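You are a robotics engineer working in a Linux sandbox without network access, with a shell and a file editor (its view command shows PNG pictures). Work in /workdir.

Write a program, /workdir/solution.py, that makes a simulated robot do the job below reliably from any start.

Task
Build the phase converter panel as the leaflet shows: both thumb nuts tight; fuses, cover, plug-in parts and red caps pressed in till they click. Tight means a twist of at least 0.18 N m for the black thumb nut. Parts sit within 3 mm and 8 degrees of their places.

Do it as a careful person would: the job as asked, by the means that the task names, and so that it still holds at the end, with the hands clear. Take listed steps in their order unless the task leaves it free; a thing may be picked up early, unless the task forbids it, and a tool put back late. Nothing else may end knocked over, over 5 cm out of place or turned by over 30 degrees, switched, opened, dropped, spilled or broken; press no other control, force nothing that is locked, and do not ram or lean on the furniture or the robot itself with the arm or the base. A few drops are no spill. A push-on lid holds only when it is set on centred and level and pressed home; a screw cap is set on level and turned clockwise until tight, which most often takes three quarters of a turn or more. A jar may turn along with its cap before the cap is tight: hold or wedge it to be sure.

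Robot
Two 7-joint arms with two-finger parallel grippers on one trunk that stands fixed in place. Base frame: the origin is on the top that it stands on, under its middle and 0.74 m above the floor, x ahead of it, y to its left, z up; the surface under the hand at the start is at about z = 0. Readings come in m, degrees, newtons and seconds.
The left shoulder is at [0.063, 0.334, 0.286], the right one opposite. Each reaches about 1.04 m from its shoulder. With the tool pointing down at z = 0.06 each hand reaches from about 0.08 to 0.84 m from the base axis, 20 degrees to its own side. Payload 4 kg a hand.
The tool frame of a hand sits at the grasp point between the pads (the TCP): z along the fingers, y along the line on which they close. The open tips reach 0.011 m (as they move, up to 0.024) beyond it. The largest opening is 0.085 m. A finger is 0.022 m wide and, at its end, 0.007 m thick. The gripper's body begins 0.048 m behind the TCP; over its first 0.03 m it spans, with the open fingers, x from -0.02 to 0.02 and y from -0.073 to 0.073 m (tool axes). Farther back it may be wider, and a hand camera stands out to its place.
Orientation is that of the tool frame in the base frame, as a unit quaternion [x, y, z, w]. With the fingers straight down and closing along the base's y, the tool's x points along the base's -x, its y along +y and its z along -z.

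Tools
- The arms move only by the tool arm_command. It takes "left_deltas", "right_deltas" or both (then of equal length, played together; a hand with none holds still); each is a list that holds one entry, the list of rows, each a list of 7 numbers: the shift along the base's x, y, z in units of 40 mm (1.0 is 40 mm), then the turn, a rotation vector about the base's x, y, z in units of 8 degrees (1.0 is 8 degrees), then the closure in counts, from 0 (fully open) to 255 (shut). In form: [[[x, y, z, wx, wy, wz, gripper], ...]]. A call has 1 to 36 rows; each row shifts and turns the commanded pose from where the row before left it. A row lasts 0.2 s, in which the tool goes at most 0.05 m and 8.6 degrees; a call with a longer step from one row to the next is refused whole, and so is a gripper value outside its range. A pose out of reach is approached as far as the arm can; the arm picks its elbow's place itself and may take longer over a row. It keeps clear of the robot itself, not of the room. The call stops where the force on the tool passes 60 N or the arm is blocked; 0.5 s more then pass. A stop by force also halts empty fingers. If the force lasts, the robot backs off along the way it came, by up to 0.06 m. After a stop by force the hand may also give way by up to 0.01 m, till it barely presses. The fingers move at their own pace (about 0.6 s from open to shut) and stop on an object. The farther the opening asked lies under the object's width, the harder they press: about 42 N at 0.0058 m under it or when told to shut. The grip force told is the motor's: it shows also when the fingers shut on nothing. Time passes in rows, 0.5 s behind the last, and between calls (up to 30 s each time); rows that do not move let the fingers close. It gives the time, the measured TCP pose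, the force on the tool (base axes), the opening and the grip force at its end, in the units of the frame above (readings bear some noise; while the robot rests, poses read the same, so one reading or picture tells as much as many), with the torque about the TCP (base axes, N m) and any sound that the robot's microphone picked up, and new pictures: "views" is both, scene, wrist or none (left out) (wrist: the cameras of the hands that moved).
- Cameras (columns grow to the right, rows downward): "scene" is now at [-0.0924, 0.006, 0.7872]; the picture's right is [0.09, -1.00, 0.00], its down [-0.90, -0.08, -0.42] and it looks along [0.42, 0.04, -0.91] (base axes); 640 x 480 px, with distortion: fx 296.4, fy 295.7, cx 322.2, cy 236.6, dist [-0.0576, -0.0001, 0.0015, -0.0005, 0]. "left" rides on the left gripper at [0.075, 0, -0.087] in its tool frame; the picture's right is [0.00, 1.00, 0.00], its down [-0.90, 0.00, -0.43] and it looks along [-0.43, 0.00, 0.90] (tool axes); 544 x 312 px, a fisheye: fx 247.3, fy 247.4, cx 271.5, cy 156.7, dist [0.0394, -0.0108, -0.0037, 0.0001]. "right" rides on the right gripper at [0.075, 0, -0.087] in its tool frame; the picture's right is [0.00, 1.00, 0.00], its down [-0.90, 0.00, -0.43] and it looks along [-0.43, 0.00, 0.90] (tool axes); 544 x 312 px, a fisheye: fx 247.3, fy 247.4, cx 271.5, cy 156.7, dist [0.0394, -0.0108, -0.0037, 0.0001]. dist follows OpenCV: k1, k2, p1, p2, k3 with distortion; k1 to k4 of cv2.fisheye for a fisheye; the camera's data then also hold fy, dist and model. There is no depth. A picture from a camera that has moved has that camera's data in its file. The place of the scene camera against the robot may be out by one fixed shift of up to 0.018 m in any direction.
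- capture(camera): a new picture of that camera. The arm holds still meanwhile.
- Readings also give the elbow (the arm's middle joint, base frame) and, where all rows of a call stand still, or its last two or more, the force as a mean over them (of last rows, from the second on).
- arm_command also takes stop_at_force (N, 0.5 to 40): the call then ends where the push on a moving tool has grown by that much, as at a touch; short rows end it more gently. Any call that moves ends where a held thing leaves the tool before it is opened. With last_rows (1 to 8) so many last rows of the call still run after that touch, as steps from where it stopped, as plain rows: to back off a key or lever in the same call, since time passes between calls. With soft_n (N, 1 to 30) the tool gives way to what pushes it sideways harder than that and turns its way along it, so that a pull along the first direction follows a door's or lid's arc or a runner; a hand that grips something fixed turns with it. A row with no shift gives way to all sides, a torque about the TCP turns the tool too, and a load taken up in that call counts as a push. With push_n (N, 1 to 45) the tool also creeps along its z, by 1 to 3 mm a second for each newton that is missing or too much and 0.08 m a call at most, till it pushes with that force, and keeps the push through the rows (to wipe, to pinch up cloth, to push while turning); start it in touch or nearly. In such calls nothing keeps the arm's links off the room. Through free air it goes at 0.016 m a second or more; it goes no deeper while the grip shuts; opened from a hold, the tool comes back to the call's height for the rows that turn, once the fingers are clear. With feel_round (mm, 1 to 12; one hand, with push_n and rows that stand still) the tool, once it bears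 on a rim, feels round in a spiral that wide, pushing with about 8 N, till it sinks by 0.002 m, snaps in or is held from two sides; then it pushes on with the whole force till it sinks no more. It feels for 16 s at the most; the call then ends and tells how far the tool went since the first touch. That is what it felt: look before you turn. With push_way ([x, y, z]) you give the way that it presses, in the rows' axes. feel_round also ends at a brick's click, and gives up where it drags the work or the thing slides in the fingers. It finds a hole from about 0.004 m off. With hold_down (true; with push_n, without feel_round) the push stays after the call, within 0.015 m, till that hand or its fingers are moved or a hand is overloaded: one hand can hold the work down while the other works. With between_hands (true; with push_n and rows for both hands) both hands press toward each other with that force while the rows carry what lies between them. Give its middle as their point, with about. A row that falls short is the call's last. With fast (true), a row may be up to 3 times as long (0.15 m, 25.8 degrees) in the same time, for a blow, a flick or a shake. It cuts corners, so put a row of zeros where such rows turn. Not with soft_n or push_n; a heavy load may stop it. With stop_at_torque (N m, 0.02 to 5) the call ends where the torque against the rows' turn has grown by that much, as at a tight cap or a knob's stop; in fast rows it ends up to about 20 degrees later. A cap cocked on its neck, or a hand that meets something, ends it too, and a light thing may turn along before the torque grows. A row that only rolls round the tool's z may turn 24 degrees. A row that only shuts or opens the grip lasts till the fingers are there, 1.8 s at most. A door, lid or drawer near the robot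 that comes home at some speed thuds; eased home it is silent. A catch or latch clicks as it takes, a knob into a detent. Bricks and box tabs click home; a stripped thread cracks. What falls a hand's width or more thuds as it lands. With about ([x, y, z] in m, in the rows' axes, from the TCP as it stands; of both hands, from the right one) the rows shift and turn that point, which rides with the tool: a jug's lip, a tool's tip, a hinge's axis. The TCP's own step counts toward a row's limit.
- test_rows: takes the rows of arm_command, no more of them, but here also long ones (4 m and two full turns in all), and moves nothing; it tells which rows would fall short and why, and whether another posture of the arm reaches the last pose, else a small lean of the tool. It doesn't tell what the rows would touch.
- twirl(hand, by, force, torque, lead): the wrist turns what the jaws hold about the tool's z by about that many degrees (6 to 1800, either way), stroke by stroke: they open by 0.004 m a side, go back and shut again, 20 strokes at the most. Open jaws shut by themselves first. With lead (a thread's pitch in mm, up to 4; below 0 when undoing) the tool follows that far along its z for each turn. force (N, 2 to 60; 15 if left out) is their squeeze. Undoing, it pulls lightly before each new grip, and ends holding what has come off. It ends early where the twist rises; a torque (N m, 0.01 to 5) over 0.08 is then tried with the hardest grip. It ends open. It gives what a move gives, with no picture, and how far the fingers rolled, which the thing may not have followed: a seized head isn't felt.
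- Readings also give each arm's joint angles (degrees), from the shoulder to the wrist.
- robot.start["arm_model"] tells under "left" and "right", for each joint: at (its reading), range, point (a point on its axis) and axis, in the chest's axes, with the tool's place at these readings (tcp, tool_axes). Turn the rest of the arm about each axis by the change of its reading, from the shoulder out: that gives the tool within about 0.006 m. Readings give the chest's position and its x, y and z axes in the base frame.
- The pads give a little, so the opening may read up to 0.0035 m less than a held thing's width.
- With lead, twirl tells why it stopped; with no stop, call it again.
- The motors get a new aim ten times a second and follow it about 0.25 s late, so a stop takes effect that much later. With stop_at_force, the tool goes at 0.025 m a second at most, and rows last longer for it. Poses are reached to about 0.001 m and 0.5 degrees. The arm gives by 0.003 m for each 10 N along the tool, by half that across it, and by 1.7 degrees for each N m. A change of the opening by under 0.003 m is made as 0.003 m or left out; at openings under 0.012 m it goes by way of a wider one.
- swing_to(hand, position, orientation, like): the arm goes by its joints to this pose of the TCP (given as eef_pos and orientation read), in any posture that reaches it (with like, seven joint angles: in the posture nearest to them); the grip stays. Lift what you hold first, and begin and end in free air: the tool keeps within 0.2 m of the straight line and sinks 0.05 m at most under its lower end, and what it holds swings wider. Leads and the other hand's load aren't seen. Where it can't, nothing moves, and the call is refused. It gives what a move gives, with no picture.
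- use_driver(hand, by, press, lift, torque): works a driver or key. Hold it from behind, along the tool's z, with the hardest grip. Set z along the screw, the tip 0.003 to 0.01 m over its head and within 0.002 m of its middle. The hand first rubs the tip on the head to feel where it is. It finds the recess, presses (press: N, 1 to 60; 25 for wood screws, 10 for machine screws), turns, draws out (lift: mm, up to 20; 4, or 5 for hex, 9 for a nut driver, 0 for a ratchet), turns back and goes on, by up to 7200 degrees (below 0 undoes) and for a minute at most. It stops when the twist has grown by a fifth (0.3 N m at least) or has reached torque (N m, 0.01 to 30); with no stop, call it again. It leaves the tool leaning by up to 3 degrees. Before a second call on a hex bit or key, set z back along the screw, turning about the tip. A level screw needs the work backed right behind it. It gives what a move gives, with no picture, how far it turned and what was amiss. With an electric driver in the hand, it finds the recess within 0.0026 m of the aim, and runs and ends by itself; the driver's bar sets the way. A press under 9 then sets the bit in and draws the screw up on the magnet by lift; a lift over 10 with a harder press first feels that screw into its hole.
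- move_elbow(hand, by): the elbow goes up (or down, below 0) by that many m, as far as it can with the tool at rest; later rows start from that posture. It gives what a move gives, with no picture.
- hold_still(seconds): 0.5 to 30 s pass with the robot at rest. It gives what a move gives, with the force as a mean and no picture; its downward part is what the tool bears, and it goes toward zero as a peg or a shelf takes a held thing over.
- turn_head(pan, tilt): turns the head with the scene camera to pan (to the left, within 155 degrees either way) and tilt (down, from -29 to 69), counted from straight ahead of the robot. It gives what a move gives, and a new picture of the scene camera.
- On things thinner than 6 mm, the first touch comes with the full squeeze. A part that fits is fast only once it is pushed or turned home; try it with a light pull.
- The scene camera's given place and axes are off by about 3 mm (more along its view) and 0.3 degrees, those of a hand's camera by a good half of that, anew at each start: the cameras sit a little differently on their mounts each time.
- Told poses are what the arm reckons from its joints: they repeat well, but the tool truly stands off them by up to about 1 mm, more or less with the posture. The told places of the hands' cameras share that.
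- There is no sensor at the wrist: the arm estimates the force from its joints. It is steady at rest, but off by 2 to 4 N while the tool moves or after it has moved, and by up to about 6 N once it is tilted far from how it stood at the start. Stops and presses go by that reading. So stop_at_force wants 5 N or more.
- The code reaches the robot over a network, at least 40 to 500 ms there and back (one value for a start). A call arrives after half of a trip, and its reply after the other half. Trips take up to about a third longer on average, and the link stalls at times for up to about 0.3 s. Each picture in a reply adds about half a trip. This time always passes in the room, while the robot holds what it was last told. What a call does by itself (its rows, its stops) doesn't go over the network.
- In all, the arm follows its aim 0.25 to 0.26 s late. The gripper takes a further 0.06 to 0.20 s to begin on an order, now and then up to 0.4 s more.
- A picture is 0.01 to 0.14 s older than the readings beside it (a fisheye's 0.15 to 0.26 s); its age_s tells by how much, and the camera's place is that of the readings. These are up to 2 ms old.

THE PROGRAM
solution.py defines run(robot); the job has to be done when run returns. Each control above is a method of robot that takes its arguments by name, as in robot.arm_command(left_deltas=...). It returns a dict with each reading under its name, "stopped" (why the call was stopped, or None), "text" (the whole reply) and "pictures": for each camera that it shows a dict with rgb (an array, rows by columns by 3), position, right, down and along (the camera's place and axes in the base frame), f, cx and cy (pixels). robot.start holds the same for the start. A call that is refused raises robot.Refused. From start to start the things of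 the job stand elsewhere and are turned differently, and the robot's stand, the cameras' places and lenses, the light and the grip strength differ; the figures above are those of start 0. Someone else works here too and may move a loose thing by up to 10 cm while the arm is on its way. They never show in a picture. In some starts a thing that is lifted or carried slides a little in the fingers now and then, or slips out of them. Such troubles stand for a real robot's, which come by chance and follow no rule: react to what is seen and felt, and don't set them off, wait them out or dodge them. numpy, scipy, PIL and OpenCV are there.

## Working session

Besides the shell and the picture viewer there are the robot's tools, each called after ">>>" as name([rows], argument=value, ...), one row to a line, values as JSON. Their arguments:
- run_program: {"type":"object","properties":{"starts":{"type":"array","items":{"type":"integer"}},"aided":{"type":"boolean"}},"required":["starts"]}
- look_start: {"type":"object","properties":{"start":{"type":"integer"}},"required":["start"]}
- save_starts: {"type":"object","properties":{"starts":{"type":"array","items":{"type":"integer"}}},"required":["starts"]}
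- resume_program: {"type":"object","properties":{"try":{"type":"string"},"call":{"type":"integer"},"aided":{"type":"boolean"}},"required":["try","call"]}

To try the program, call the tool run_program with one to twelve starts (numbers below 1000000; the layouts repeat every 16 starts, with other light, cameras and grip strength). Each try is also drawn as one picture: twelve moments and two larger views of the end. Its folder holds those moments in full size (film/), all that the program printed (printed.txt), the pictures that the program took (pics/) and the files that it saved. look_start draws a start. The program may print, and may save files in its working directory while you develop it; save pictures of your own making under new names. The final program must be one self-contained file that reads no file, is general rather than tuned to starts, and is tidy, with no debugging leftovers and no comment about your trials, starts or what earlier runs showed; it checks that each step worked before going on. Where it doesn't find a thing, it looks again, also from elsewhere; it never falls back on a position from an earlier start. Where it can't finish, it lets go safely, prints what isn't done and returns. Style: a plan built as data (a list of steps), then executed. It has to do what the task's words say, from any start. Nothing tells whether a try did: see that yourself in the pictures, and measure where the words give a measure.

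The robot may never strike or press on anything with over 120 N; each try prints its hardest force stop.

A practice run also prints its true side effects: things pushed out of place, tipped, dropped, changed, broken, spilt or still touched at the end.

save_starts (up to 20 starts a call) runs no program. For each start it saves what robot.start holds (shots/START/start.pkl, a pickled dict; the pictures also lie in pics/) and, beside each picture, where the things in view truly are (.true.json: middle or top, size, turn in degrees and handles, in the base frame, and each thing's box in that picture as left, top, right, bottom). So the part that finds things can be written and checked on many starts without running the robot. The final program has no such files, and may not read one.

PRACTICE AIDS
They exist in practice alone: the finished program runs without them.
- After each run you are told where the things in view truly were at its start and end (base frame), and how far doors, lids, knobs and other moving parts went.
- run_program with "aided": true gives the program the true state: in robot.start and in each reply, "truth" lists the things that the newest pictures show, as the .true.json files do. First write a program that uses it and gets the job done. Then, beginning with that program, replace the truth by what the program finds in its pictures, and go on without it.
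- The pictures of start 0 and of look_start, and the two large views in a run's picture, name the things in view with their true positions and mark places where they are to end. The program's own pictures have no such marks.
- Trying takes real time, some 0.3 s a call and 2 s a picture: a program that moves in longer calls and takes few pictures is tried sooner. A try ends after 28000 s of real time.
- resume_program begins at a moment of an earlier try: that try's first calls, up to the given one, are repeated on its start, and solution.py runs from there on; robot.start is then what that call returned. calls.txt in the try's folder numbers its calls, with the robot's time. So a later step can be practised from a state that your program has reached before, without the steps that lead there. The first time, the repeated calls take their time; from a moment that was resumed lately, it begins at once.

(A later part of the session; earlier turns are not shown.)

```bash
cd /workdir && cat src/a_base.py src/b_camera.py src/c_solids.py src/d_models.py
```

```text
"""Builds the phase converter panel as its leaflet shows.

The parts are found by their colours and measured by fitting solid models to the edges in the
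hand cameras' pictures.  The job is the list PLAN at the end of this file: each step takes one
part, sets it in its place on the chassis, makes it fast and checks the result.

Lengths are in metres and angles in degrees.  A pose is a 4 x 4 matrix in the base frame.
"""

from contextlib import suppress
from copy import copy
from dataclasses import dataclass, replace
from functools import cached_property

import cv2
import numpy as np
from scipy.ndimage import gaussian_filter
from scipy.optimize import least_squares
from scipy.spatial import cKDTree
from scipy.spatial.transform import Rotation

MM = 0.001
UP = np.array([0.0, 0.0, 1.0])


class Setback(Exception):
    """A step did not go as meant; it may be tried again after a new look."""


class Unfinished(Exception):
    """The job cannot be taken any further."""


# ---------------------------------------------------------------------------------------------
# Poses
# ---------------------------------------------------------------------------------------------

def shift(x=0.0, y=0.0, z=0.0):
    pose = np.eye(4)
    pose[:3, 3] = x, y, z
    return pose


def turn(x=0.0, y=0.0, z=0.0):
    """The turn by a rotation vector."""
    pose = np.eye(4)
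    pose[:3, :3] = Rotation.from_rotvec([x, y, z], degrees=True).as_matrix()
    return pose


def inverse(pose):
    back = np.eye(4)
    back[:3, :3] = pose[:3, :3].T
    back[:3, 3] = -pose[:3, :3].T @ pose[:3, 3]
    return back


def carry(pose, points):
    return np.asarray(points, float) @ pose[:3, :3].T + pose[:3, 3]


def spot(pose):
    return pose[:3, 3]


def turn_between(first, second):
    """The rotation vector, in base axes, that takes the first pose's axes to the second's."""
    return Rotation.from_matrix(second[:3, :3] @ first[:3, :3].T).as_rotvec(degrees=True)


def length(vectors):
    return np.linalg.norm(vectors, axis=-1)


def unit(vectors):
    return vectors / np.maximum(length(vectors), 1e-12)[..., None]


def angle_between(first, second):
    return np.degrees(np.arccos(np.clip(unit(first) @ unit(second), -1, 1)))


def bearing(vector):
    return np.degrees(np.arctan2(vector[1], vector[0]))


def wrapped(angle):
    return (angle + 180) % 360 - 180


def levelled(pose):
    """The pose of a thing that stands on the bench, without the errors in its height and tilt."""
    return shift(*spot(pose)[:2]) @ turn(z=bearing(pose[:3, 0]))


def hand_down(heading, lean=0.0):
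    """A tool that points down and whose camera looks toward the heading; a lean tips it ahead."""
    return turn(z=heading) @ turn(y=180 - lean)


def twisted(pose, twist, frame):
    """The pose moved by a small shift (m) and turn (radians), given in the axes of a frame."""
    step = shift(*twist[:3]) @ turn(*np.degrees(twist[3:]))
    return frame @ step @ inverse(frame) @ pose


# ---------------------------------------------------------------------------------------------
# Cameras
# ---------------------------------------------------------------------------------------------

GAMMA = 2.2
RING = np.array([[np.cos(angle), np.sin(angle), 0] for angle in np.radians(range(0, 360, 15))])


class Picture:
    """A picture with its camera.  `hands` and `balls` hold what of the robot may hide some of it."""

    def __init__(self, data, hands=(), balls=()):
        self.rgb = np.asarray(data["rgb"])[..., :3].astype(np.float32)
        self.size = np.array(self.rgb.shape[1::-1])
        self.focal = np.array([data["f"], data.get("fy", data["f"])])
        self.centre = np.array([data["cx"], data["cy"]])
        self.dist = np.asarray(data.get("dist", np.zeros(5)), float)
        self.fisheye = data.get("model") == "fisheye"
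        self.hands, self.balls = list(hands), balls
        self.told = shift(*data["position"])
        axes = np.array([data["right"], data["down"], data["along"]], float).T
        self.told[:3, :3] = Rotation.from_matrix(axes).as_matrix()
        self.pose = self.told
        self.brightness = float(np.percentile(self.rgb[::4, ::4].mean(axis=2), 70))
        self.light = cv2.GaussianBlur((self.rgb / self.brightness) ** GAMMA, (0, 0), 0.6)

    def from_place(self, pose):
        """The same picture, with its camera's place put right."""
        picture = copy(self)
        picture.pose = pose
        vars(picture).pop("ground", None)
        return picture

    def _stretch(self, angle):
        return 1 + np.polyval([*self.dist[3::-1], 0], angle ** 2)

    def _warp(self, flat):
        k1, k2, p1, p2, k3 = self.dist
        a, b = flat[..., 0], flat[..., 1]
        r2 = np.minimum(a * a + b * b, 3.0)
        skew = np.stack([2 * p1 * a * b + p2 * (r2 + 2 * a * a),
                         2 * p2 * a * b + p1 * (r2 + 2 * b * b)], axis=-1)
        return flat * (1 + r2 * (k1 + r2 * (k2 + r2 * k3)))[..., None] + skew

    def project(self, points):
        seen = carry(inverse(self.pose), points)
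        if self.fisheye:
            angle = np.minimum(np.arctan2(length(seen[..., :2]), seen[..., 2]), 1.6)
            flat = unit(seen[..., :2]) * (angle * self._stretch(angle))[..., None]
        else:
            flat = self._warp(seen[..., :2] / np.maximum(seen[..., 2:], 1e-3))
        return flat * self.focal + self.centre

    def rays(self, pixels):
        warped = (np.asarray(pixels, float) - self.centre) / self.focal
        if self.fisheye:
            angle = radius = length(warped)
            for _ in range(5):
                angle = radius / self._stretch(angle)
            sideways, ahead = unit(warped) * np.sin(angle)[..., None], np.cos(angle)
        else:
            sideways, ahead = warped, np.ones(warped.shape[:-1])
            for _ in range(12):
                sideways = sideways + warped - self._warp(sideways)
        return unit(np.concatenate([sideways, ahead[..., None]], axis=-1)) @ self.pose[:3, :3].T

    def on_level(self, pixels, height):
        """Where the pixels' rays meet a level plane."""
        rays = self.rays(pixels)
        reach = (height - self.pose[2, 3]) / np.minimum(rays[..., 2], -1e-3)
        return spot(self.pose) + rays * reach[..., None]

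    def shows(self, pixels, margin=2):
        inside = np.all((pixels >= margin) & (pixels <= self.size - 1 - margin), axis=-1)
        if self.fisheye:
            inside &= length(pixels - self.centre) < self.size[0] / 2 - 4 - margin
        return inside

    def silhouette(self, scene=(), balls=(), grow=0):
        """The pixels that (body, pose) pairs and (x, y, z, radius) balls cover."""
        eye = spot(self.pose)
        shapes = [carry(pose, prism.hull) for body, pose in scene for prism in body]
        shapes += [ball[:3] + ball[3] * unit(np.cross(ball[:3] - eye, RING @ self.pose[:3, :3].T))
                   for ball in balls if length(ball[:3] - eye) > 3 * ball[3]]
        mask = np.zeros(self.rgb.shape[:2], np.uint8)
        for points in shapes:
            points = points[unit(points - eye) @ self.pose[:3, 2] > 0.1]
            if len(points) > 2:
                corners = np.round(self.project(points) * 8).astype(np.int32)
                cv2.fillConvexPoly(mask, cv2.convexHull(corners), 1, shift=3)
        return grown(mask, grow)

    def read_at(self, image, points):
        """An image's values where points show in it; 0 for those out of view."""
        pixels = self.project(points)
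        shown = self.shows(pixels) & ((points - spot(self.pose)) @ self.pose[:3, 2] > 0)
        column, row = np.moveaxis(np.round(pixels * shown[..., None]).astype(int), -1, 0)
        return image[row, column] * shown

    @cached_property
    def pixels(self):
        return np.dstack(np.meshgrid(*map(np.arange, self.size))).astype(float)

    @cached_property
    def ground(self):
        """For each pixel the point of the bench's plane that it shows."""
        few = cv2.resize(self.pixels, None, fx=0.25, fy=0.25, interpolation=cv2.INTER_AREA)
        return cv2.resize(np.clip(self.on_level(few, 0.0), -5, 5), tuple(self.size))

    def scale_at(self, point):
        """Metres to a pixel."""
        return length(point - spot(self.pose)) / self.focal[0]


def sample(image, pixels):
    """The image's values at any array of pixel positions."""
    flat = np.asarray(pixels, np.float32).reshape(-1, 2)
    padded = np.concatenate([flat, np.zeros((256 - len(flat) % 256, 2), np.float32)])
    values = cv2.remap(image, padded.reshape(-1, 256, 2), None, cv2.INTER_LINEAR)
    values = values.reshape(len(padded), *image.shape[2:])[:len(flat)]
    return values.reshape(*np.shape(pixels)[:-1], *image.shape[2:])


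def grown(mask, pixels):
    disc = cv2.getStructuringElement(cv2.MORPH_ELLIPSE, (2 * pixels + 1,) * 2)
    return cv2.dilate(mask.astype(np.uint8), disc) > 0


class Colours:
    """A picture's colours, taken against those of the bare bench around them."""

    def __init__(self, picture, on_bench):
        logs = np.log(np.maximum(cv2.GaussianBlur(picture.rgb, (0, 0), 0.6), 4))
        red, green, blue = cv2.split(logs)
        values = cv2.merge([red - green, blue - green, np.log(np.exp(logs).mean(axis=2))])
        few = values[::4, ::4][on_bench[::4, ::4]] if on_bench.sum() > 500 else values[::4, ::4].reshape(-1, 3)
        counts, reds, blues = np.histogram2d(few[:, 0], few[:, 1], 30, [(-0.3, 0.3)] * 2)
        row, column = np.unravel_index(cv2.GaussianBlur(counts, (3, 3), 0).argmax(), counts.shape)
        usual = length(few[:, :2] - [reds[row] + 0.01, blues[column] + 0.01])
        values -= np.median(few[usual <= max(0.04, usual.min())], axis=0)
        plain = on_bench & (length(values[..., :2]) < 0.06) & (np.abs(values[..., 2] + 0.1) < 0.35)
        sums = cv2.resize(np.dstack([values * plain[..., None], plain.astype(np.float32)]), None,
                          fx=0.125, fy=0.125, interpolation=cv2.INTER_AREA)
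        sums = cv2.resize(cv2.GaussianBlur(sums, (0, 0), 3), plain.shape[::-1])
        red, blue, self.level = cv2.split(values - sums[..., :3] / (sums[..., 3:] + 0.03))
        self.red, self.blue, self.warmth = red, blue, red - blue
        self.hue, self.chroma = np.degrees(np.arctan2(blue, red)), np.hypot(red, blue)

    def _near(self, hue, spread, chroma, level):
        return (np.abs(self.hue - hue) < spread) & (self.chroma > chroma) & (self.level > level)

    def tint(self, name):
        """The pixels of one of the colours that things are known by."""
        pale = self.chroma < 0.3
        return {
            "red": lambda: self._near(0, 15, 0.45, -1.4),
            "brown": lambda: self._near(-28, 13, 0.24, -1.2),
            "amber": lambda: self._near(-52, 16, 0.5, -1.4) & (self.red > 0.42),
            "wood": lambda: self._near(-62, 16, 0.35, -2.0),
            "yellow": lambda: self._near(-80, 10, 0.45, -0.5),
            "green": lambda: self._near(-144, 20, 0.45, -1.3),
            "blue": lambda: self._near(130, 25, 0.33, -1.4),
            "cream": lambda: pale & (self.warmth > 0.03) & (self.level + 1.5 * np.minimum(self.warmth, 0.12) > 0.27),
            "black": lambda: pale & (self.level < -0.7),
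            "bench": lambda: (self.chroma < 0.11) & (np.abs(self.level + 0.15) < 0.45),
        }[name]()




# ---------------------------------------------------------------------------------------------
# Solids.  A body is a list of prisms along its z axis; their measures are written in mm.
# ---------------------------------------------------------------------------------------------

COLOURS = {
    "bench": (128, 130, 126), "plate": (140, 144, 156), "black": (48, 48, 50),
    "gold": (200, 150, 55), "red": (195, 50, 45), "green": (55, 150, 65), "blue": (40, 85, 165),
    "cream": (215, 202, 180), "yellow": (200, 155, 30), "brown": (160, 95, 75),
    "amber": (125, 62, 18), "orange": (225, 115, 45), "steel": (150, 150, 152),
    "grey": (148, 146, 150), "white": (215, 215, 215), "hole": (15, 15, 15),
    "unknown": (np.nan, np.nan, np.nan),
}


class Circle:
    def __init__(self, radius, x=0.0, y=0.0):
        self.radius, self.centre = radius * MM, np.array([x, y]) * MM
        self.points = self.centre + self.radius * RING[:, :2]

    def span(self, origin, rays):
        """Where flat rays enter and leave the outline, and its outward normals there."""
        start = origin - self.centre
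        square = np.maximum(np.sum(rays * rays, axis=1), 1e-12)
        middle = -(rays @ start) / square
        half2 = middle ** 2 - (start @ start - self.radius ** 2) / square
        half = np.where(half2 > 0, np.sqrt(np.abs(half2)), -1e3)
        enter, leave = middle - half, middle + half
        return enter, leave, unit(start + rays * enter[:, None]), unit(start + rays * leave[:, None])

    def rim(self, step):
        """Points along the outline and its direction there."""
        angles = np.linspace(0, 2 * np.pi, max(12, int(2 * np.pi * self.radius / step)), False)
        out = np.column_stack([np.cos(angles), np.sin(angles)])
        return self.centre + self.radius * out, out[:, ::-1] * [-1, 1]

    def corners(self, eye):
        """The points at which upright edges show from the eye."""
        toward = eye - self.centre
        if length(toward) <= self.radius:
            return np.zeros((0, 2))
        angles = np.arctan2(*toward[::-1]) + np.arccos(self.radius / length(toward)) * np.array([1, -1])
        return self.centre + self.radius * np.column_stack([np.cos(angles), np.sin(angles)])


class Rect:
    """A rectangle; `cut` takes off its corner toward -x and -y."""

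    def __init__(self, width, depth, x=0.0, y=0.0, cut=0.0):
        a, b = width / 2, depth / 2
        first = [(-a, cut - b), (cut - a, -b)] if cut else [(-a, -b)]
        self.centre = np.array([x, y]) * MM
        self.points = np.array(first + [(a, -b), (a, b), (-a, b)]) * MM + self.centre
        self.sides = np.roll(self.points, -1, axis=0) - self.points
        self.normals = unit(self.sides[:, ::-1] * [1, -1])

    def span(self, origin, rays):
        rate = rays @ self.normals.T
        rate[np.abs(rate) < 1e-12] = 1e-12
        reach = np.sum((self.points - origin) * self.normals, axis=1) / rate
        enters, leaves = np.where(rate < 0, reach, -1e3), np.where(rate > 0, reach, 1e3)
        return (enters.max(axis=1), leaves.min(axis=1),
                self.normals[enters.argmax(axis=1)], self.normals[leaves.argmin(axis=1)])

    def rim(self, step):
        counts = np.maximum(1, np.round(length(self.sides) / step)).astype(int)
        side = np.repeat(np.arange(len(counts)), counts)
        share = np.concatenate([(np.arange(n) + 0.5) / n for n in counts])
        return self.points[side] + self.sides[side] * share[:, None], unit(self.sides)[side]

    def corners(self, _eye):
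        return self.points


class Prism:
    def __init__(self, outline, low, high, colour, holes=()):
        self.outline, self.holes, self.colour = outline, holes, colour
< truncated lines 353-382 >
...   points.append(np.column_stack([rim, np.full(len(rim), height)]))
                ways.append(np.column_stack([along, np.zeros(len(rim))]))
            for corner in outline.corners(eye[:2]) if count > 1 else ():
                points.append(np.column_stack([np.tile(corner, (count, 1)), heights]))
                ways.append(np.tile(UP, (count, 1)))
        return np.concatenate(points), np.concatenate(ways)

    def surface(self, step):
        """Points all over the prism's outside."""
        rim = self.outline.rim(step)[0]
        if isinstance(self.outline, Rect):
            rim = np.concatenate([rim, self.outline.points])
        heights = np.linspace(self.low, self.high, 2 + int((self.high - self.low) / step))
        points = [np.column_stack([rim, np.full(len(rim), height)]) for height in heights]
        lines = [np.arange(low + step, high - step / 2, step) for low, high in zip(rim.min(axis=0), rim.max(axis=0))]
        inside = np.dstack(np.meshgrid(*lines)).reshape(-1, 2)
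        if isinstance(self.outline, Circle):
            inside = inside[length(inside - self.outline.centre) < self.outline.radius]
        points += [np.column_stack([inside, np.full(len(inside), z)]) for z in (self.low, self.high)]
        return np.concatenate(points)


def skin(body, step):
    return np.concatenate([prism.surface(step) for prism in body])


def cast(scene, origin, rays):
    """What rays meet in a scene of (body, pose) pairs.

    Gives each ray's depth, the colour to expect there and the number of the body (-1: none).
    """
    depth = np.full(len(rays), np.inf)
    colour = np.tile(np.array(COLOURS["bench"], float), (len(rays), 1))
    owner = np.full(len(rays), -1)
    for number, (body, pose) in enumerate(scene):
        eye, ways = carry(inverse(pose), origin), rays @ pose[:3, :3]
        for prism in body:
            toward = prism.middle - eye
            near = np.flatnonzero(toward @ toward - (ways @ toward) ** 2 < prism.reach ** 2)
            if not len(near):
                continue
            reach, normals = prism.hit(eye, ways[near])
            closer = reach < depth[near]
            near = near[closer]
            shade = 0.6 + 0.4 * np.clip(normals[closer] @ pose[2, :3], 0, 1)
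            depth[near], owner[near] = reach[closer], number
            colour[near] = shade[:, None] * COLOURS[prism.colour]
            if prism.colour == "amber":  # it mirrors the bench where it is seen at a slant
                gloss = (1 + np.sum(normals[closer] * ways[near], axis=1, keepdims=True)) ** 3
                colour[near] += gloss * (COLOURS["bench"] - colour[near])
    return depth, colour, owner
# ---------------------------------------------------------------------------------------------
# The hand
# ---------------------------------------------------------------------------------------------

CAMERA_MOUNT = shift(0.075, 0, -0.0875) @ turn(y=-25.47) @ turn(z=90)
FULL_OPENING = 0.085
SPARE = 0.010  # by how much the fingers open beyond a part's width


def tip_reach(width):
    """How far the fingers' tips lie beyond the TCP at an opening."""
    return np.sqrt(0.0575 ** 2 - (width / 2 - 0.0055) ** 2) - 0.033


def hand_shadow(width):
    """The fingers as they hide things from the hand's own camera, drawn a little large."""
    half, tip = width / 2 / MM, tip_reach(width) / MM
    body = [Prism(Rect(42, 90), -110, -46, "unknown")]
    for side in (-1, 1):
        body += [Prism(Rect(25, 10, 0, side * (half + 3.8)), tip - 42, tip + 1.5, "unknown"),
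                 Prism(Rect(19, 8, 0, side * (half + 11)), tip - 42, tip - 3, "unknown"),
                 Prism(Rect(34, 36, 0, side * (half + 16)), tip - 62, tip - 37, "unknown"),
                 Prism(Rect(42, 70, 0, side * 42), -110, tip - 54, "unknown")]
    return body


def hand_boxes(narrow, wide):
    """The room that the hand needs between two openings, as (low, high) corners in the tool's frame.

    The first four boxes are the fingers.
    """
    inner, outer = narrow / 2 / MM, wide / 2 / MM
    tip, root = tip_reach(narrow) / MM, tip_reach(narrow) / MM - 42
    fingers = [[(-11, inner, root), (11, outer + 8, tip)], [(-9, inner, root), (9, outer + 14, tip - 6)]]
    mirrored = [[(a, -e, c), (d, -b, f)] for (a, b, c), (d, e, f) in fingers]
    return MM * np.array(fingers + mirrored + [
        [(-19, -outer - 33, -60), (19, outer + 33, root)],
        [(-23, -75, -82), (23, 75, -45)],
        [(-57, -42, -128), (42, 42, -75)],
        [(40, -19, -120), (101, 19, -74)],
        [(-52, -52, -200), (87, 52, -118)]])


def box_gaps(boxes, points):
    """Each point's distance from the nearest of some boxes (below 0: inside)."""
    beyond = np.maximum(boxes[:, None, 0] - points, points - boxes[:, None, 1])
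    return (length(np.maximum(beyond, 0)) + np.minimum(beyond.max(axis=2), 0)).min(axis=0)


# ---------------------------------------------------------------------------------------------
# The parts.  Each stands on z = 0 of its own frame as it does on the chassis; a fuse lies along z.
# ---------------------------------------------------------------------------------------------

X, Y, Z = np.eye(3)
HOLD_ANGLES = np.add.outer(np.arange(0, 360, 90), [0, 15, 30, 42, 48, 60, 75]).ravel()
MOST_LEAN = 48.5


@dataclass
class Grip:
    """A block of a part that the fingers may close on (mm), along any of some axes."""
    size: tuple
    centre: tuple
    across: tuple
    seats: bool = False  # whether the part can be set in its place when held here from above
    rank: float = 0.0  # higher for grips that are less firm


@dataclass(eq=False)
class Hold:
    """The tool's pose in a part's frame, and the part's width between the fingers."""
    pose: np.ndarray
    width: float
    seats: bool
    rank: float


@dataclass(eq=False)
class Kind:
    name: str
    body: list
    tint: str  # the colour by which it is found
    ups: tuple  # its axes that may point up when it rests; the first does so on the chassis
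    turns: list  # the turns that leave it as it is
    grips: list
    floors: tuple = (0.0,)  # the heights at which it may lie
    good_fit: float = 0.55  # the score that its model reaches in a clear picture
    strokes: tuple = ()  # the rolls that the hand should have room for at the part's seat

    def __post_init__(self):
        self.points = skin(self.body, 4 * MM)
        self.corners = np.array([self.points.min(axis=0), self.points.max(axis=0)])
        self.middle = self.corners.mean(axis=0)
        self.radius = length(self.points - self.middle).max()
        self.round, self.keyed = len(self.turns) > 2, len(self.turns) == 1
        self.mark = [prism for prism in self.body if prism.colour in (self.tint, "orange")]
        self.mark_points = np.concatenate([prism.hull for prism in self.mark])
        self.mark_size = np.prod(np.sort(np.ptp(self.mark_points, axis=0))[1:])

    def resting(self, up, x, y, yaw=0.0, floor=0.0):
        """The pose with an axis upward, the middle over a point and the foot on a floor."""
        axis = np.cross(up, Z) if abs(up[2]) < 0.5 else X
        tip = turn(*axis * angle_between(up, Z))
        height = floor + abs((self.corners[1] - self.middle) @ up)
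        return shift(x, y, height) @ turn(z=yaw) @ tip @ shift(*-self.middle)

    def up_at(self, pose):
        return max(self.ups, key=lambda up: pose[2, :3] @ up)

    def rests_as_usual(self, pose):
        upright = self.up_at(pose) is self.ups[0] and abs(self.foot_at(pose) - self.floors[0]) < 5 * MM
        return upright and not self.keyed

    def look_alikes(self, pose):
        """The poses in which the part fills about the same block as in the given one."""
        size, centred = np.ptp(self.corners, axis=0), pose @ shift(*self.middle)
        floor = self.foot_at(pose)
        found = []
        for quarter in np.round(Rotation.create_group("O").as_matrix()):
            if np.abs(np.abs(quarter) @ size - size).max() < 7 * MM:
                other = centred.copy()
                other[:3, :3] = centred[:3, :3] @ quarter
                other = other @ shift(*-self.middle)
                found.append(shift(z=floor - self.foot_at(other)) @ other)
        return found

    def foot_at(self, pose):
        return (self.points @ pose[2, :3]).min() + pose[2, 3]

    def settled(self, pose):
        """The pose without the error in its height, if it is close to a floor."""
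        error = min((self.foot_at(pose) - floor for floor in self.floors), key=abs)
        return shift(z=-error) @ pose if abs(error) < 3 * MM else pose

    @cached_property
    def holds(self):
        found = [self._hold(grip, across, angle) for grip in self.grips
                 for across in grip.across for angle in HOLD_ANGLES]
        found = [hold for hold in found if hold]
        return found + [replace(hold, pose=hold.pose @ turn(z=180)) for hold in found]

    def _hold(self, grip, across, angle):
        """The deepest hold from one direction that leaves the tips clear of the bench."""
        way = carry(turn(*across * angle), np.roll(across, 1))
        half, width = np.array(grip.size) / 2 * MM, np.dot(grip.size, across) * MM
        pose = np.eye(4)
        pose[:3, :3] = np.column_stack([np.cross(across, way), across, way])
        leans = [(up, angle_between(-up, way)) for up in self.ups]
        leans = [(up, lean) for up, lean in leans if lean < MOST_LEAN and abs(up @ across) < 0.5]
        for depth in (12, 8, 4, 0, -4) if leans else ():
            tip = depth * MM * way
            for up, lean in leans:
                least = (1.8 + 11 * np.sin(np.radians(lean))) * MM - abs(half @ up)
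                tip = tip + max(0, least - tip @ up) * up
            pose[:3, 3] = np.array(grip.centre) * MM + tip - tip_reach(width) * way
            boxes = hand_boxes(width + 3 * MM, width + SPARE)
            if box_gaps(boxes, carry(inverse(pose), self.points)).min() > 0.5 * MM:
                return Hold(pose, width, grip.seats and way @ self.ups[0] < -0.999, grip.rank)
        return None


def plug_in(name, width, depth, height, colour, label):
    """A block with one cut edge as its key and a label on top."""
    body = [Prism(Rect(width, depth, cut=8), 0, height, colour)]
    body += [Prism(outline, height, height + 0.2, paint) for outline, paint in label]
    size = width, depth, height
    grips = [Grip(size, (0, 0, height / 2), (X, Y, Z)),
             Grip((width, depth, height - 10), (0, 0, height / 2 + 5), (X, Y), seats=True)]
    return Kind(name, body, colour, (Z, X, -X, Y, -Y, -Z), [np.eye(4)], grips)


def capacitor(name, colour):
    body = [Prism(Circle(20), 0, 66, colour), Prism(Circle(11), 66, 86.5, "cream")]
    grips = [Grip((40, 40, 38), (0, 0, 47), (Y,), seats=True), Grip((22, 22, 16), (0, 0, 78), (Y,), rank=8)]
    return Kind(name, body, "cream", (Z, X), ROUND, grips, good_fit=0.43)


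ROUND = [turn(z=angle) for angle in range(0, 360, 15)]
TWO_WAYS = [np.eye(4), turn(z=180)]

FUSE = Kind(
    "fuse",
    [Prism(Circle(7), -14, 14, "yellow"),
     Prism(Circle(7), 14, 25.2, "steel"), Prism(Circle(7), -25.2, -14, "steel")],
    "yellow", (X,), ROUND + [turn(x=180) @ spin for spin in ROUND],
    [Grip((14, 14, 28), (0, 0, 0), (Y,), seats=True), Grip((14, 14, 14), (0, 0, 18), (Y,), rank=4),
     Grip((14, 14, 50.4), (0, 0, 0), (Z,), rank=4)])
COVER = Kind(
    "fuse cover",
    [Prism(Rect(100.5, 70.4), 0, 33, "amber"), Prism(Rect(40, 14), 33, 47, "orange")],
    "amber", (Z, X, Y, -Z), TWO_WAYS,
    [Grip((40, 14, 14), (0, 0, 40), (Y,), seats=True), Grip((100, 70.4, 33), (0, 0, 16.5), (Y,), rank=3),
     Grip((30, 70.4, 33), (35, 0, 16.5), (Y,), rank=3), Grip((30, 70.4, 33), (-35, 0, 16.5), (Y,), rank=3),
     Grip((100, 70.4, 33), (0, 0, 16.5), (Z,), rank=3)])
BLOCK = plug_in("green terminal block", 20, 40, 28, "green",
                [(Circle(3.6, 0.7, y), "grey") for y in (-10.8, 0, 10.8)])
RELAY = plug_in("blue relay", 34, 34, 46, "blue",
                [(Circle(3, x, 10.3), "grey") for x in (-10, 0, 10)]
                + [(Rect(11.5, 6.5, 0, 2.2), "white")])
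CONTACTOR = plug_in("white contactor", 44, 54, 55, "cream",
                    [(Circle(4, x, 19), "grey") for x in (-13, 0, 13)]
                    + [(Rect(14.5, 10, 0, 4.7), "orange")])
RUN_CAPACITOR = capacitor("run capacitor", "grey")
START_CAPACITOR = capacitor("start capacitor", "black")
STRAP = Kind(
    "clamp strap",
    [Prism(Rect(236, 36), 0, 8, "brown",
           [Circle(11.7, x) for x in (-52, 0, 52)] + [Circle(3.5, x) for x in (-104, 104)])],
    "brown", (Z,), TWO_WAYS,
    [Grip((22, 36, height), (x, 0, 8 - height / 2), (Y,), seats=True, rank=x / 20 + 16 / height)
     for x, height in ((26, 16), (26, 8), (56, 8), (104, 16), (104, 8))], floors=(0.012, 0.0),
    good_fit=0.5)
NUT = Kind(
    "thumb nut",
    [Prism(Circle(13.2), 3.5, 14.5, "black"), Prism(Circle(12), 14.5, 16, "black"),
     Prism(Circle(7), 0, 3.5, "black"), Prism(Circle(3.1), 16, 16.2, "hole")],
    "black", (Z, X, -Z), ROUND, [Grip((25.2, 25.2, 15), (0, 0, 8.5), (Y,), seats=True)], strokes=(50, 100, 150, 190))
CAP = Kind(
    "red cap",
    [Prism(Circle(14.7), 11, 17, "red"), Prism(Circle(14.7), 0, 11, "red", [Circle(11.5)])],
    "red", (Z, X, -Z), ROUND, [Grip((29.4, 29.4, 16), (0, 0, 9), (Y,), seats=True)])


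def chassis_body():
    """Its x runs from the contactor's socket to the terminal block's, its y toward the rings."""
    body = [Prism(Rect(299, 169), 0, 30, "plate"), Prism(Rect(92.5, 62.6, 44, -40), 30, 37.7, "black")]
    body += [Prism(Circle(23.8, x, 46), 30, 42, "black", [Circle(20.7, x, 46)]) for x in (-52, 0, 52)]
    sockets = (-112, 44, 54, 22, 13.5), (-48, 34, 34, 17, 8.5), (125, 20, 40, 10, 10)
    for x, width, depth, strip, apart in sockets:
        well = Rect(width + 1.6, depth + 1.6, x, -40, cut=6)
        body += [Prism(Rect(width + 8, depth + 8, x, -40), 30, 41.6, "black", [well]),
                 Prism(Rect(width + 2, depth + 2, x, -40), 30, 33.4, "black")]
        body += [Prism(Rect(strip, 4, x, side * apart - 40), 33.4, 33.6, "gold") for side in (-1, 1)]
    for side in (-1, 1):
        body += [Prism(Circle(6.6, side * 104, 46), 30, 96, "steel"),
                 Prism(Circle(3, side * 104, 46), 96, 112, "steel")]
        for x in (12, 44, 76):
            y = side * 20.75 - 40
            body += [Prism(Rect(13, 9.7, x, y), 37.7, 43, "gold"),
                     Prism(Rect(9.4, 2.5, x, side * 27.5 - 40), 37.7, 50.5, "gold")]
            body += [Prism(Rect(1.5, 9.7, x + jaw, y), 43, 54.4, "gold") for jaw in (-9.7, 9.7)]
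    return body


CHASSIS = chassis_body()
CHASSIS_POINTS = skin(CHASSIS, 5 * MM)
LEAFLET = [Prism(Rect(422, 308, 0, 154), -0.4, 0, "white")]
LEAFLET_POINTS = skin(LEAFLET, 15 * MM)
LEAFLET_SLOPE = 65
KINDS_BY_TINT = {"amber": [COVER], "brown": [STRAP], "green": [BLOCK], "blue": [RELAY], "red": [CAP],
                 "yellow": [FUSE], "cream": [CONTACTOR, RUN_CAPACITOR], "black": [NUT]}
```

```bash
cd /workdir && cat src/e_fit.py src/f_kinematics.py src/g_find.py
```

```text
# ---------------------------------------------------------------------------------------------
# Fitting a body's edges to pictures
# ---------------------------------------------------------------------------------------------

class Edges:
    """The edges of a body that should show in a picture, with the change of colour across each."""

    def __init__(self, picture, body, pose, others=()):
        eye = spot(picture.pose)
        step = max(3 * picture.scale_at(spot(pose)), 1.5 * MM)
        found = [prism.edges(carry(inverse(pose), eye), step) for prism in body]
        shiny = np.repeat([prism.colour == "steel" for prism in body], [len(p) for p, _ in found])
        self.picture = picture
        self.points, self.ways = (np.concatenate(column) for column in zip(*found))
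        pixels, across = self.lay(pose)
        keep = np.flatnonzero(picture.shows(pixels, 4))
        pixels, across = pixels[keep], across[keep]
        sight = carry(pose, self.points[keep]) - eye
        rays = [unit(sight), picture.rays(pixels + 1.3 * across), picture.rays(pixels - 1.3 * across)]
        depth, colour, _ = cast([(body, pose), *others, *picture.hands], eye, np.concatenate(rays))
        _, ahead, behind = np.split(colour, 3)
        contrast = np.nan_to_num(ahead - behind)
        seen = (depth[:len(keep)] > length(sight) - 0.8 * MM) & (length(contrast) > 25)
        keep = keep[seen]
        self.points, self.ways, self.shiny = self.points[keep], self.ways[keep], shiny[keep]
        self.contrast = contrast[seen]

    def lay(self, pose):
        """Each edge point's pixel, and the direction across the edge there."""
        pixels = self.picture.project(carry(pose, self.points))
        along = self.picture.project(carry(pose, self.points + 0.1 * MM * self.ways)) - pixels
        return pixels, unit(along)[:, ::-1] * [1, -1]

    def search(self, pose, reach):
        """Looks across each edge for its change of colour, up to `reach` pixels away."""
        pixels, across = self.lay(pose)
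        offsets = np.arange(-reach - 1, reach + 1.01, 0.5)
        line = pixels[:, None] + offsets[:, None] * across[:, None]
        along = (across[:, ::-1] * [1, -1])[:, None]
        profile = sum(sample(self.picture.light, line + k * along) for k in (-1, 0, 1)) / 3
        gain = 128 / GAMMA / np.maximum(profile.mean(axis=(1, 2)), 0.02) ** (1 - 1 / GAMMA)
        slope = (profile[:, 2:] - profile[:, :-2]) * gain[:, None, None]
        answer = np.einsum("nkc,nc->nk", slope, unit(self.contrast))
        answer[self.shiny] = length(slope[self.shiny])
        before, peak, after = answer[:, :-2], answer[:, 1:-1], answer[:, 2:]
        nearness = 1 - 0.5 * (offsets[2:-2] / reach) ** 2
        merit = np.where((peak >= before) & (peak > after), peak * nearness, 0)
        best = np.arange(len(pixels)), merit.argmax(axis=1)
        bend = np.minimum(before[best] - 2 * peak[best] + after[best], -1e-6)
        offset = offsets[2:-2][best[1]] + np.clip((before[best] - after[best]) / (4 * bend), -0.5, 0.5)
        self.across, self.aim = across, pixels + offset[:, None] * across
        self.weight = np.clip((merit[best] - 4) / 14, 0, 1) * np.where(self.shiny, 0.4, 1)

    def misses(self, pose):
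        """How many pixels each edge lies off, and how that changes as the point shifts."""
        points = carry(pose, self.points)
        pixels = self.picture.project(points)
        moved = self.picture.project(points[:, None] + 1e-5 * np.eye(3)) - pixels[:, None]
        rate = np.einsum("nkc,nc->nk", moved, self.across) / 1e-5
        return np.sum((self.aim - pixels) * self.across, axis=1), rate, points


def twist_rates(rate, points, frame):
    """How the misses change with a twist of the points in the axes of a frame."""
    axes = frame[:3, :3]
    return np.hstack([rate @ axes, np.cross(points - spot(frame), rate) @ axes])


def trust(miss, limit):
    return np.clip(1 - (miss / limit) ** 2, 0, 1) ** 2


def stiffness(play):
    """The weights that hold a twist within its play (three times mm, three times degrees)."""
    return 1 / (np.maximum(play, 1e-3) * np.repeat([MM, np.pi / 180], 3)) ** 2


@dataclass
class Fit:
    pose: np.ndarray
    score: float  # the share of the expected edges that were found in their places
    weight: float  # how many edges were expected

    @property
    def evidence(self):
        return self.weight * (self.score - 0.4)


def normal_equations(view, pose, frame, limit):
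    miss, rate, points = view.misses(pose)
    rates = twist_rates(rate, points, frame)
    weighted = rates.T * view.weight * trust(miss, limit)
    return weighted @ rates, weighted @ miss


def fit_pose(pictures, body, pose, play, frame=None, others=(), reaches=(6, 3, 2)):
    """Moves a body within its play (in the axes of a frame) till its edges lie on the pictures'."""
    frame = shift(*spot(pose)) if frame is None else frame
    hold, twist, now, views = stiffness(play), np.zeros(6), pose, []
    for stage, reach in enumerate(reaches):
        if stage == 0 or reaches[stage - 1] > 3:
            views = [Edges(picture, body, now, others) for picture in pictures]
            views = [view for view in views if len(view.points) > 3]
        if not views:
            return Fit(now, 0.0, 0.0)
        for view in views:
            view.search(now, reach)
        for limit in np.array([2.0, 1.2, 0.8]) * reach:
            normal, pull = map(sum, zip(*(normal_equations(view, now, frame, limit) for view in views)))
            twist = twist + np.linalg.solve(normal + np.diag(hold), pull - hold * twist)
            now = twisted(pose, twist, frame)
    due = np.concatenate([np.minimum(length(view.contrast), 90) * np.where(view.shiny, 0.2, 1)
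                          for view in views])
    met = np.concatenate([(view.weight > 0.1) * trust(view.misses(now)[0], 2.0) for view in views])
    return Fit(now, float(due @ met / due.sum()), due.sum() / 90)


def fit_mounts(sightings, pose):
    """The hand cameras' true places, from sightings (side, told camera, fitted pose) of a thing at rest.

    Gives each mount's correction, the thing's pose and by how much the sightings still disagree.
    """
    def solved(values):
        left, right, moved = values.reshape(3, 6)
        mounts = {"left": twisted(np.eye(4), left, np.eye(4)), "right": twisted(np.eye(4), right, np.eye(4))}
        return mounts, twisted(pose, moved, pose)

    def disagreement(values):
        mounts, thing = solved(values)
        gaps = [inverse(thing) @ told @ mounts[side] @ inverse(told) @ seen for side, told, seen in sightings]
        return np.array([[*spot(gap) / MM, *turn_between(np.eye(4), gap) * 3] for gap in gaps])

    hold = np.sqrt(np.concatenate([stiffness([2, 2, 2, .3, .3, .3])] * 2 + [stiffness([20, 20, 0, 0, 0, 5])]))
    best = least_squares(lambda scaled: np.concatenate([disagreement(scaled / hold).ravel() / 0.3, scaled]),
                         np.zeros(18)).x / hold
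    return *solved(best), float(np.abs(disagreement(best)).max())


def paint_misfits(picture, body, poses, others):
    """For each of some poses of a body, about how many pixels show another hue than they should."""
    hidden = picture.silhouette(picture.hands, grow=2) | ~picture.shows(picture.pixels)
    patch = picture.silhouette([(body, pose) for pose in poses], grow=2) & ~hidden
    if not patch.any():
        return np.zeros(len(poses))
    colours, rays = Colours(picture, ~hidden), picture.rays(picture.pixels[patch])
    full = max(0.35, np.percentile(colours.chroma[patch], 95))

    def hues(red, blue):
        chroma = np.column_stack([red, blue])
        return chroma / np.maximum(length(chroma), full)[:, None]

    seen, due, misfits = hues(colours.red[patch], colours.blue[patch]), np.zeros((*patch.shape, 2), np.float32), []
    for pose in poses:
        red, green, blue = np.log(cast([(body, pose), *others], spot(picture.pose), rays)[1] / COLOURS["bench"]).T
        due[patch] = hues(red - green, blue - green)
        misfits.append(np.sum((cv2.GaussianBlur(due, (0, 0), 1)[patch] - seen) ** 2))
    return np.array(misfits)


# ---------------------------------------------------------------------------------------------
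# The arms' geometry.  A posture is seven angles: about z, y, z, y, z, y and z from the shoulder out.
# ---------------------------------------------------------------------------------------------

SIDES = {"left": 1, "right": -1}
OTHER = {"left": "right", "right": "left"}
JOINT_SIGNS = {"left": np.array([-1, 1, 1, 1, 1, 1, 1]), "right": np.array([1, 1, -1, 1, -1, 1, -1])}
JOINT_LOW = np.array([-175, -126, -175, 2, -175, -117, -175])
JOINT_HIGH = np.array([175, 126, 175, 145, 175, 117, 175])
UPPER_ARM, FOREARM, WRIST = 0.4208, 0.3144, 0.3095
LINK = 0.047  # the links' radius
SWIVELS = np.arange(-75, 76, 15)  # of the elbow about the line from shoulder to wrist; 0 is on top


def shoulder(side):
    return np.array([0.06, 0.33 * SIDES[side], 0.2858])


def postures(side, tool):
    """The postures that reach a pose, one for each swivel, and how far each is from its limits."""
    reach = spot(tool) - WRIST * tool[:3, 2] - shoulder(side)
    far, way = length(reach), unit(reach)
    along = np.clip((UPPER_ARM ** 2 - FOREARM ** 2 + far ** 2) / (2 * far), 0, UPPER_ARM - 1e-6)
    top, swivel = unit(Z - way * way[2]), np.radians(SWIVELS)[:, None]
    out = np.cos(swivel) * top + np.sin(swivel) * np.cross(way, top)
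    upper = unit(along * way + np.sqrt(UPPER_ARM ** 2 - along ** 2) * out)
    fore, hinge = unit(reach - UPPER_ARM * upper), np.cross(out, way)
    first = np.arctan2(upper[:, 1], upper[:, 0])
    level = np.column_stack([-np.sin(first), np.cos(first), 0 * first])
    third = np.arctan2(-np.sum(hinge * np.cross(level, upper), axis=1), np.sum(hinge * level, axis=1))
    rest = np.stack([np.cross(hinge, fore), hinge, fore], axis=1) @ tool[:3, :3] * [-1, -1, 1]
    flip = np.where(rest[:, 0, 2] < 0, -1, 1)
    back = np.abs(third) > np.pi / 2
    angles = wrapped(np.degrees(np.column_stack([
        first + np.pi * back, np.where(back, -1, 1) * np.arccos(upper[:, 2]), third + np.pi * back,
        np.arccos(np.clip(np.sum(upper * fore, axis=1), -1, 1)),
        np.arctan2(flip * rest[:, 1, 2], flip * rest[:, 0, 2]),
        flip * np.arccos(np.clip(rest[:, 2, 2], -1, 1)),
        np.arctan2(flip * rest[:, 2, 1], -flip * rest[:, 2, 0])])))
    leeway = np.minimum(angles - JOINT_LOW, JOINT_HIGH - angles)
    leeway[:, 3] = np.minimum(angles[:, 3] - 14, 2 * (JOINT_HIGH[3] - angles[:, 3]))
    return angles, np.minimum(leeway.min(axis=1), np.abs(angles[:, 5]) - 6)


def arm_at(side, posture):
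    """The tool's pose in a posture, and (x, y, z, radius) balls along upper arm, forearm and wrist."""
    upper = Rotation.from_euler("ZYZ", posture[:3], degrees=True).as_matrix()
    fore = upper @ turn(y=posture[3])[:3, :3]
    tool = np.eye(4)
    tool[:3, :3] = fore @ Rotation.from_euler("ZYZ", posture[4:], degrees=True).as_matrix() * [-1, -1, 1]
    elbow = shoulder(side) + UPPER_ARM * upper[:, 2]
    wrist = elbow + FOREARM * fore[:, 2]
    tool[:3, 3] = wrist + WRIST * tool[:3, 2]
    return tool, [balls(shoulder(side), elbow, LINK, 14), balls(elbow, wrist, LINK, 11),
                  balls(wrist, spot(tool) - 0.17 * tool[:3, 2], LINK, 6)]


def raised(side, posture, height):
    """The nearest posture in which the tool stands higher."""
    goal = shift(z=height) @ arm_at(side, posture)[0]

    def misses(angles):
        tool = arm_at(side, angles)[0]
        return np.concatenate([(spot(tool) - spot(goal)) / MM, turn_between(goal, tool), (angles - posture) / 5])

    bounds = JOINT_LOW + 2, JOINT_HIGH - 2
    return least_squares(misses, np.clip(posture, *bounds), bounds=bounds, max_nfev=12).x


def span(first, second):
    """About how far an arm swings between two postures."""
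    return np.max(np.abs(second - first) * [1, 1, 1, 1, 0.6, 0.6, 0.3])


def balls(start, end, radius, count):
    return np.column_stack([np.linspace(start, end, count), np.full(count, radius)])


def hand_balls(tool):
    """Balls that enclose a hand."""
    local = np.array([(0, 0, -150, 60), (50, 25, -150, 50), (50, -25, -150, 50), (-15, 0, -100, 55),
                      (70, 0, -97, 38), (0, 42, -50, 42), (0, -42, -50, 42), (0, 40, -8, 28),
                      (0, -40, -8, 28), (0, 0, -5, 32)]) * MM
    return np.column_stack([carry(tool, local[:, :3]), local[:, 3]])


def column_balls(side):
    return balls(shoulder(side) * [1, 1, 0], shoulder(side), LINK, 16)


def whole_arm(side, posture):
    tool, links = arm_at(side, posture)
    axle = 0.022 * turn(z=posture[0])[:3, 1]
    housings = [balls(joint - axle, joint + axle, LINK, 2) for joint in (shoulder(side), links[1][0, :3])]
    return np.concatenate([*links, *housings, hand_balls(tool), column_balls(side)])


TRUNK_BALLS = np.concatenate([
    balls([0, 0, 0], [0, 0, 0.02], 0.052, 2), balls([-0.04, 0, 0.075], [0.042, 0, 0.075], 0.04, 5),
    balls([-0.04, 0, 0.105], [0.042, 0, 0.105], 0.04, 5), balls([-0.01, 0, 0.1], [-0.13, 0, 0.8], 0.038, 24),
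    balls([-0.13, 0.04, 0.82], [-0.13, -0.04, 0.82], 0.09, 2)])


# ---------------------------------------------------------------------------------------------
# Finding things in a picture
# ---------------------------------------------------------------------------------------------

COMPASS = RING[::2, :2]
YAWS = np.arange(0, 360, 7.5)


def top_view(picture, image, frame, half_x, half_y, step):
    """An image laid onto the plane z = 0 of a frame (rows along its x), and the points of the plane."""
    grid = np.mgrid[-half_x:half_x + step / 2:step, -half_y:half_y + step / 2:step]
    points = carry(frame, np.dstack([*grid, 0 * grid[0]]))
    pixels = picture.project(points)
    return sample(image.astype(np.float32), pixels) * picture.shows(pixels), points


def find_wall(picture, colours, in_view):
    """The frame of the wall's foot: its x points into the wall, which is where wood meets the bench."""
    flat = (colours.chroma < 0.3) & (np.abs(colours.level + 0.2) < 0.4)
    votes = (cv2.medianBlur(colours.tint("wood").astype(np.uint8), 9) - 0.15 * flat) * in_view
    votes, points = top_view(picture, votes, shift(0.4), 0.7, 0.9, 0.008)
    places, best = np.arange(0.3, 1.3, 0.004), (-np.inf, 0, 0)
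    for heading in np.arange(-80, 80, 0.5):
        ahead = points.reshape(-1, 3) @ turn(z=heading)[:3, 0]
        sums = np.histogram(ahead, np.append(places, 5), weights=votes.ravel())[0]
        beyond = np.cumsum(sums[::-1])[::-1]
        best = max(best, (beyond.max(), heading, places[beyond.argmax()]))
    return turn(z=best[1]) @ shift(best[2])


def find_leaflet(picture, colours, in_view, wall):
    """The leaflet leans toward the wall; it is found by its bright lower edge."""
    step, frame = 0.004, wall @ shift(-0.2)
    paper = np.clip(colours.level, 0, 0.25) * (colours.chroma < 0.15) * in_view
    paper, points = top_view(picture, paper, frame, 0.16, 0.9, step)
    half = round(0.215 / step)
    edge = np.zeros((17, 2 * half + 17), np.float32)
    edge[:8], edge[9:] = -1, -1
    edge[9:, 8:-8] = 1
    edge[9:11] *= 3
    edge[6:8] *= 3
    answer = cv2.filter2D(paper, -1, edge, borderType=cv2.BORDER_CONSTANT)
    foot = points[np.unravel_index(answer.argmax(), answer.shape)]
    foot = shift(*foot) @ turn(z=bearing(wall[:3, 0]) - 90)
    fits = [fit_pose([picture], LEAFLET, foot @ shift(0, y) @ turn(x=LEAFLET_SLOPE), (15, 15, 0, 0, 0, 3), foot,
                     reaches=(8, 4, 2)) for y in (-0.02, 0, 0.02)]
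    return max(fits, key=lambda fit: fit.score)


def chassis_guesses(picture, colours, in_view, assembly):
    """The poses at which the pattern of the chassis, with what is on it, matches the picture best."""
    step, half = 0.004, 45
    grid = np.mgrid[-half:half + 1, -half:half + 1].reshape(2, -1).T * step
    eye = np.array([0, 0, 3.0])
    _, colour, owner = cast(assembly, eye, unit(np.column_stack([grid, 0 * grid[:, 0]]) - eye))
    shade = np.log(colour.mean(axis=1))
    pattern = np.where(owner >= 0, shade - shade[owner >= 0].mean(), 0).astype(np.float32)
    pattern = pattern.reshape(2 * half + 1, -1)
    seen, points = top_view(picture, np.clip(colours.level, -1.2, 0.2) * in_view,
                            shift(0.3, 0, 0.036), 0.6, 0.85, step)
    guesses = []
    for yaw in range(0, 360, 6):
        turned = cv2.warpAffine(pattern, cv2.getRotationMatrix2D((half, half), yaw, 1), pattern.shape)
        cover = (np.abs(turned) > 0).astype(np.float32)
        total, square = (cv2.filter2D(image, -1, cover) for image in (seen, seen ** 2))
        spread = np.sqrt(np.maximum(square - total ** 2 / cover.sum(), 0) + 0.02 * cover.sum())
        answer = cv2.filter2D(seen, -1, turned - cover * turned.sum() / cover.sum()) / spread
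        where = points[np.unravel_index(answer.argmax(), answer.shape)]
        guesses.append((answer.max(), yaw, shift(*where[:2]) @ turn(z=yaw)))
    return [pose for _, _, pose in sorted(guesses, key=lambda guess: -guess[0])[:4]]


class Blob:
    """A patch of one colour, told by how far its shadow on a floor reaches in each direction."""

    def __init__(self, picture, contour, hidden):
        self.picture, self.outline = picture, contour[:, 0].astype(float)
        self.open = hidden[contour[:, 0, 1], contour[:, 0, 0]]
        self.centre = (self.outline.min(axis=0) + self.outline.max(axis=0)) / 2
        self.area = cv2.contourArea(contour) + len(contour) / 2

    def lies_on(self, bench, hidden):
        """The share of its surroundings, where these are in view, that is bare bench."""
        ring = self.outline + 5 * unit(self.outline - self.centre)
        column, row = np.clip(np.round(ring), 0, self.picture.size - 1).astype(int).T
        return (np.sum(bench[row, column] & ~hidden[row, column]) + 1) / (np.sum(~hidden[row, column]) + 2)

    def size(self, height):
        """Its area in square metres, were it so high above the bench."""
        return self.area * self.picture.scale_at(self.picture.on_level(self.centre, height)) ** 2

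    def matches(self, kind, floor):
        """(misfit in metres, pose) for each way that a kind of part could lie here, the best first."""
        eye = spot(self.picture.pose)
        reaches = self.picture.on_level(self.outline, floor)[:, :2] @ COMPASS.T
        reach = reaches.max(axis=0)
        pixel = self.picture.scale_at(self.picture.on_level(self.centre, floor))
        cut = np.any(self.open[:, None] & (reaches > reach - 1.5 * pixel), axis=0)
        if kind.tint == "cream":  # its sides are too like the bench to count on
            cut |= COMPASS @ unit(eye - self.picture.on_level(self.centre, floor))[:2] > 0.15
        weights = np.where(cut, 0.1, 1)
        solve = np.linalg.pinv(COMPASS * weights[:, None]) * weights
        found = []
        for up in kind.ups:
            yaws = YAWS[:1] if kind.round and abs(up[2]) > 0.5 else YAWS
            mark = carry(kind.resting(up, 0, 0, 0, floor), kind.mark_points)
            turns = Rotation.from_euler("z", yaws[:, None], degrees=True).as_matrix()
            flat = (mark @ turns.transpose(0, 2, 1))[..., :2]
            zoom = (eye[2] - floor) / np.maximum(eye[2] - mark[:, 2:], 0.02)
            places = np.tile(self.picture.on_level(self.centre, mark[:, 2].mean())[:2], (len(yaws), 1))
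            for _ in range(3):
                shadow = eye[:2] + (flat + places[:, None] - eye[:2]) * zoom
                gaps = reach - (shadow @ COMPASS.T).max(axis=1)
                places = places + gaps @ solve.T / zoom.mean()
            gaps = gaps - np.clip(gaps @ weights / weights.sum(), -pixel, pixel)[:, None]
            gaps = np.where(cut & (gaps < 0), 0.15 * gaps, gaps)
            misfits = np.sqrt(np.mean(gaps ** 2, axis=1)) / zoom.mean()
            dips = (misfits <= np.roll(misfits, 1)) & (misfits <= np.roll(misfits, -1))
            found += [(misfit, kind.resting(up, *place, yaw, floor))
                      for misfit, place, yaw in zip(misfits[dips], places[dips], yaws[dips])]
        return sorted(found, key=lambda match: match[0])


def blobs(picture, mask, hidden):
    mask = cv2.morphologyEx(mask.astype(np.uint8), cv2.MORPH_OPEN, np.ones((3, 3)))
    contours = cv2.findContours(mask, cv2.RETR_EXTERNAL, cv2.CHAIN_APPROX_NONE)[0]
    near_hidden = grown(hidden, 2)
    return [Blob(picture, contour, near_hidden) for contour in contours]
```

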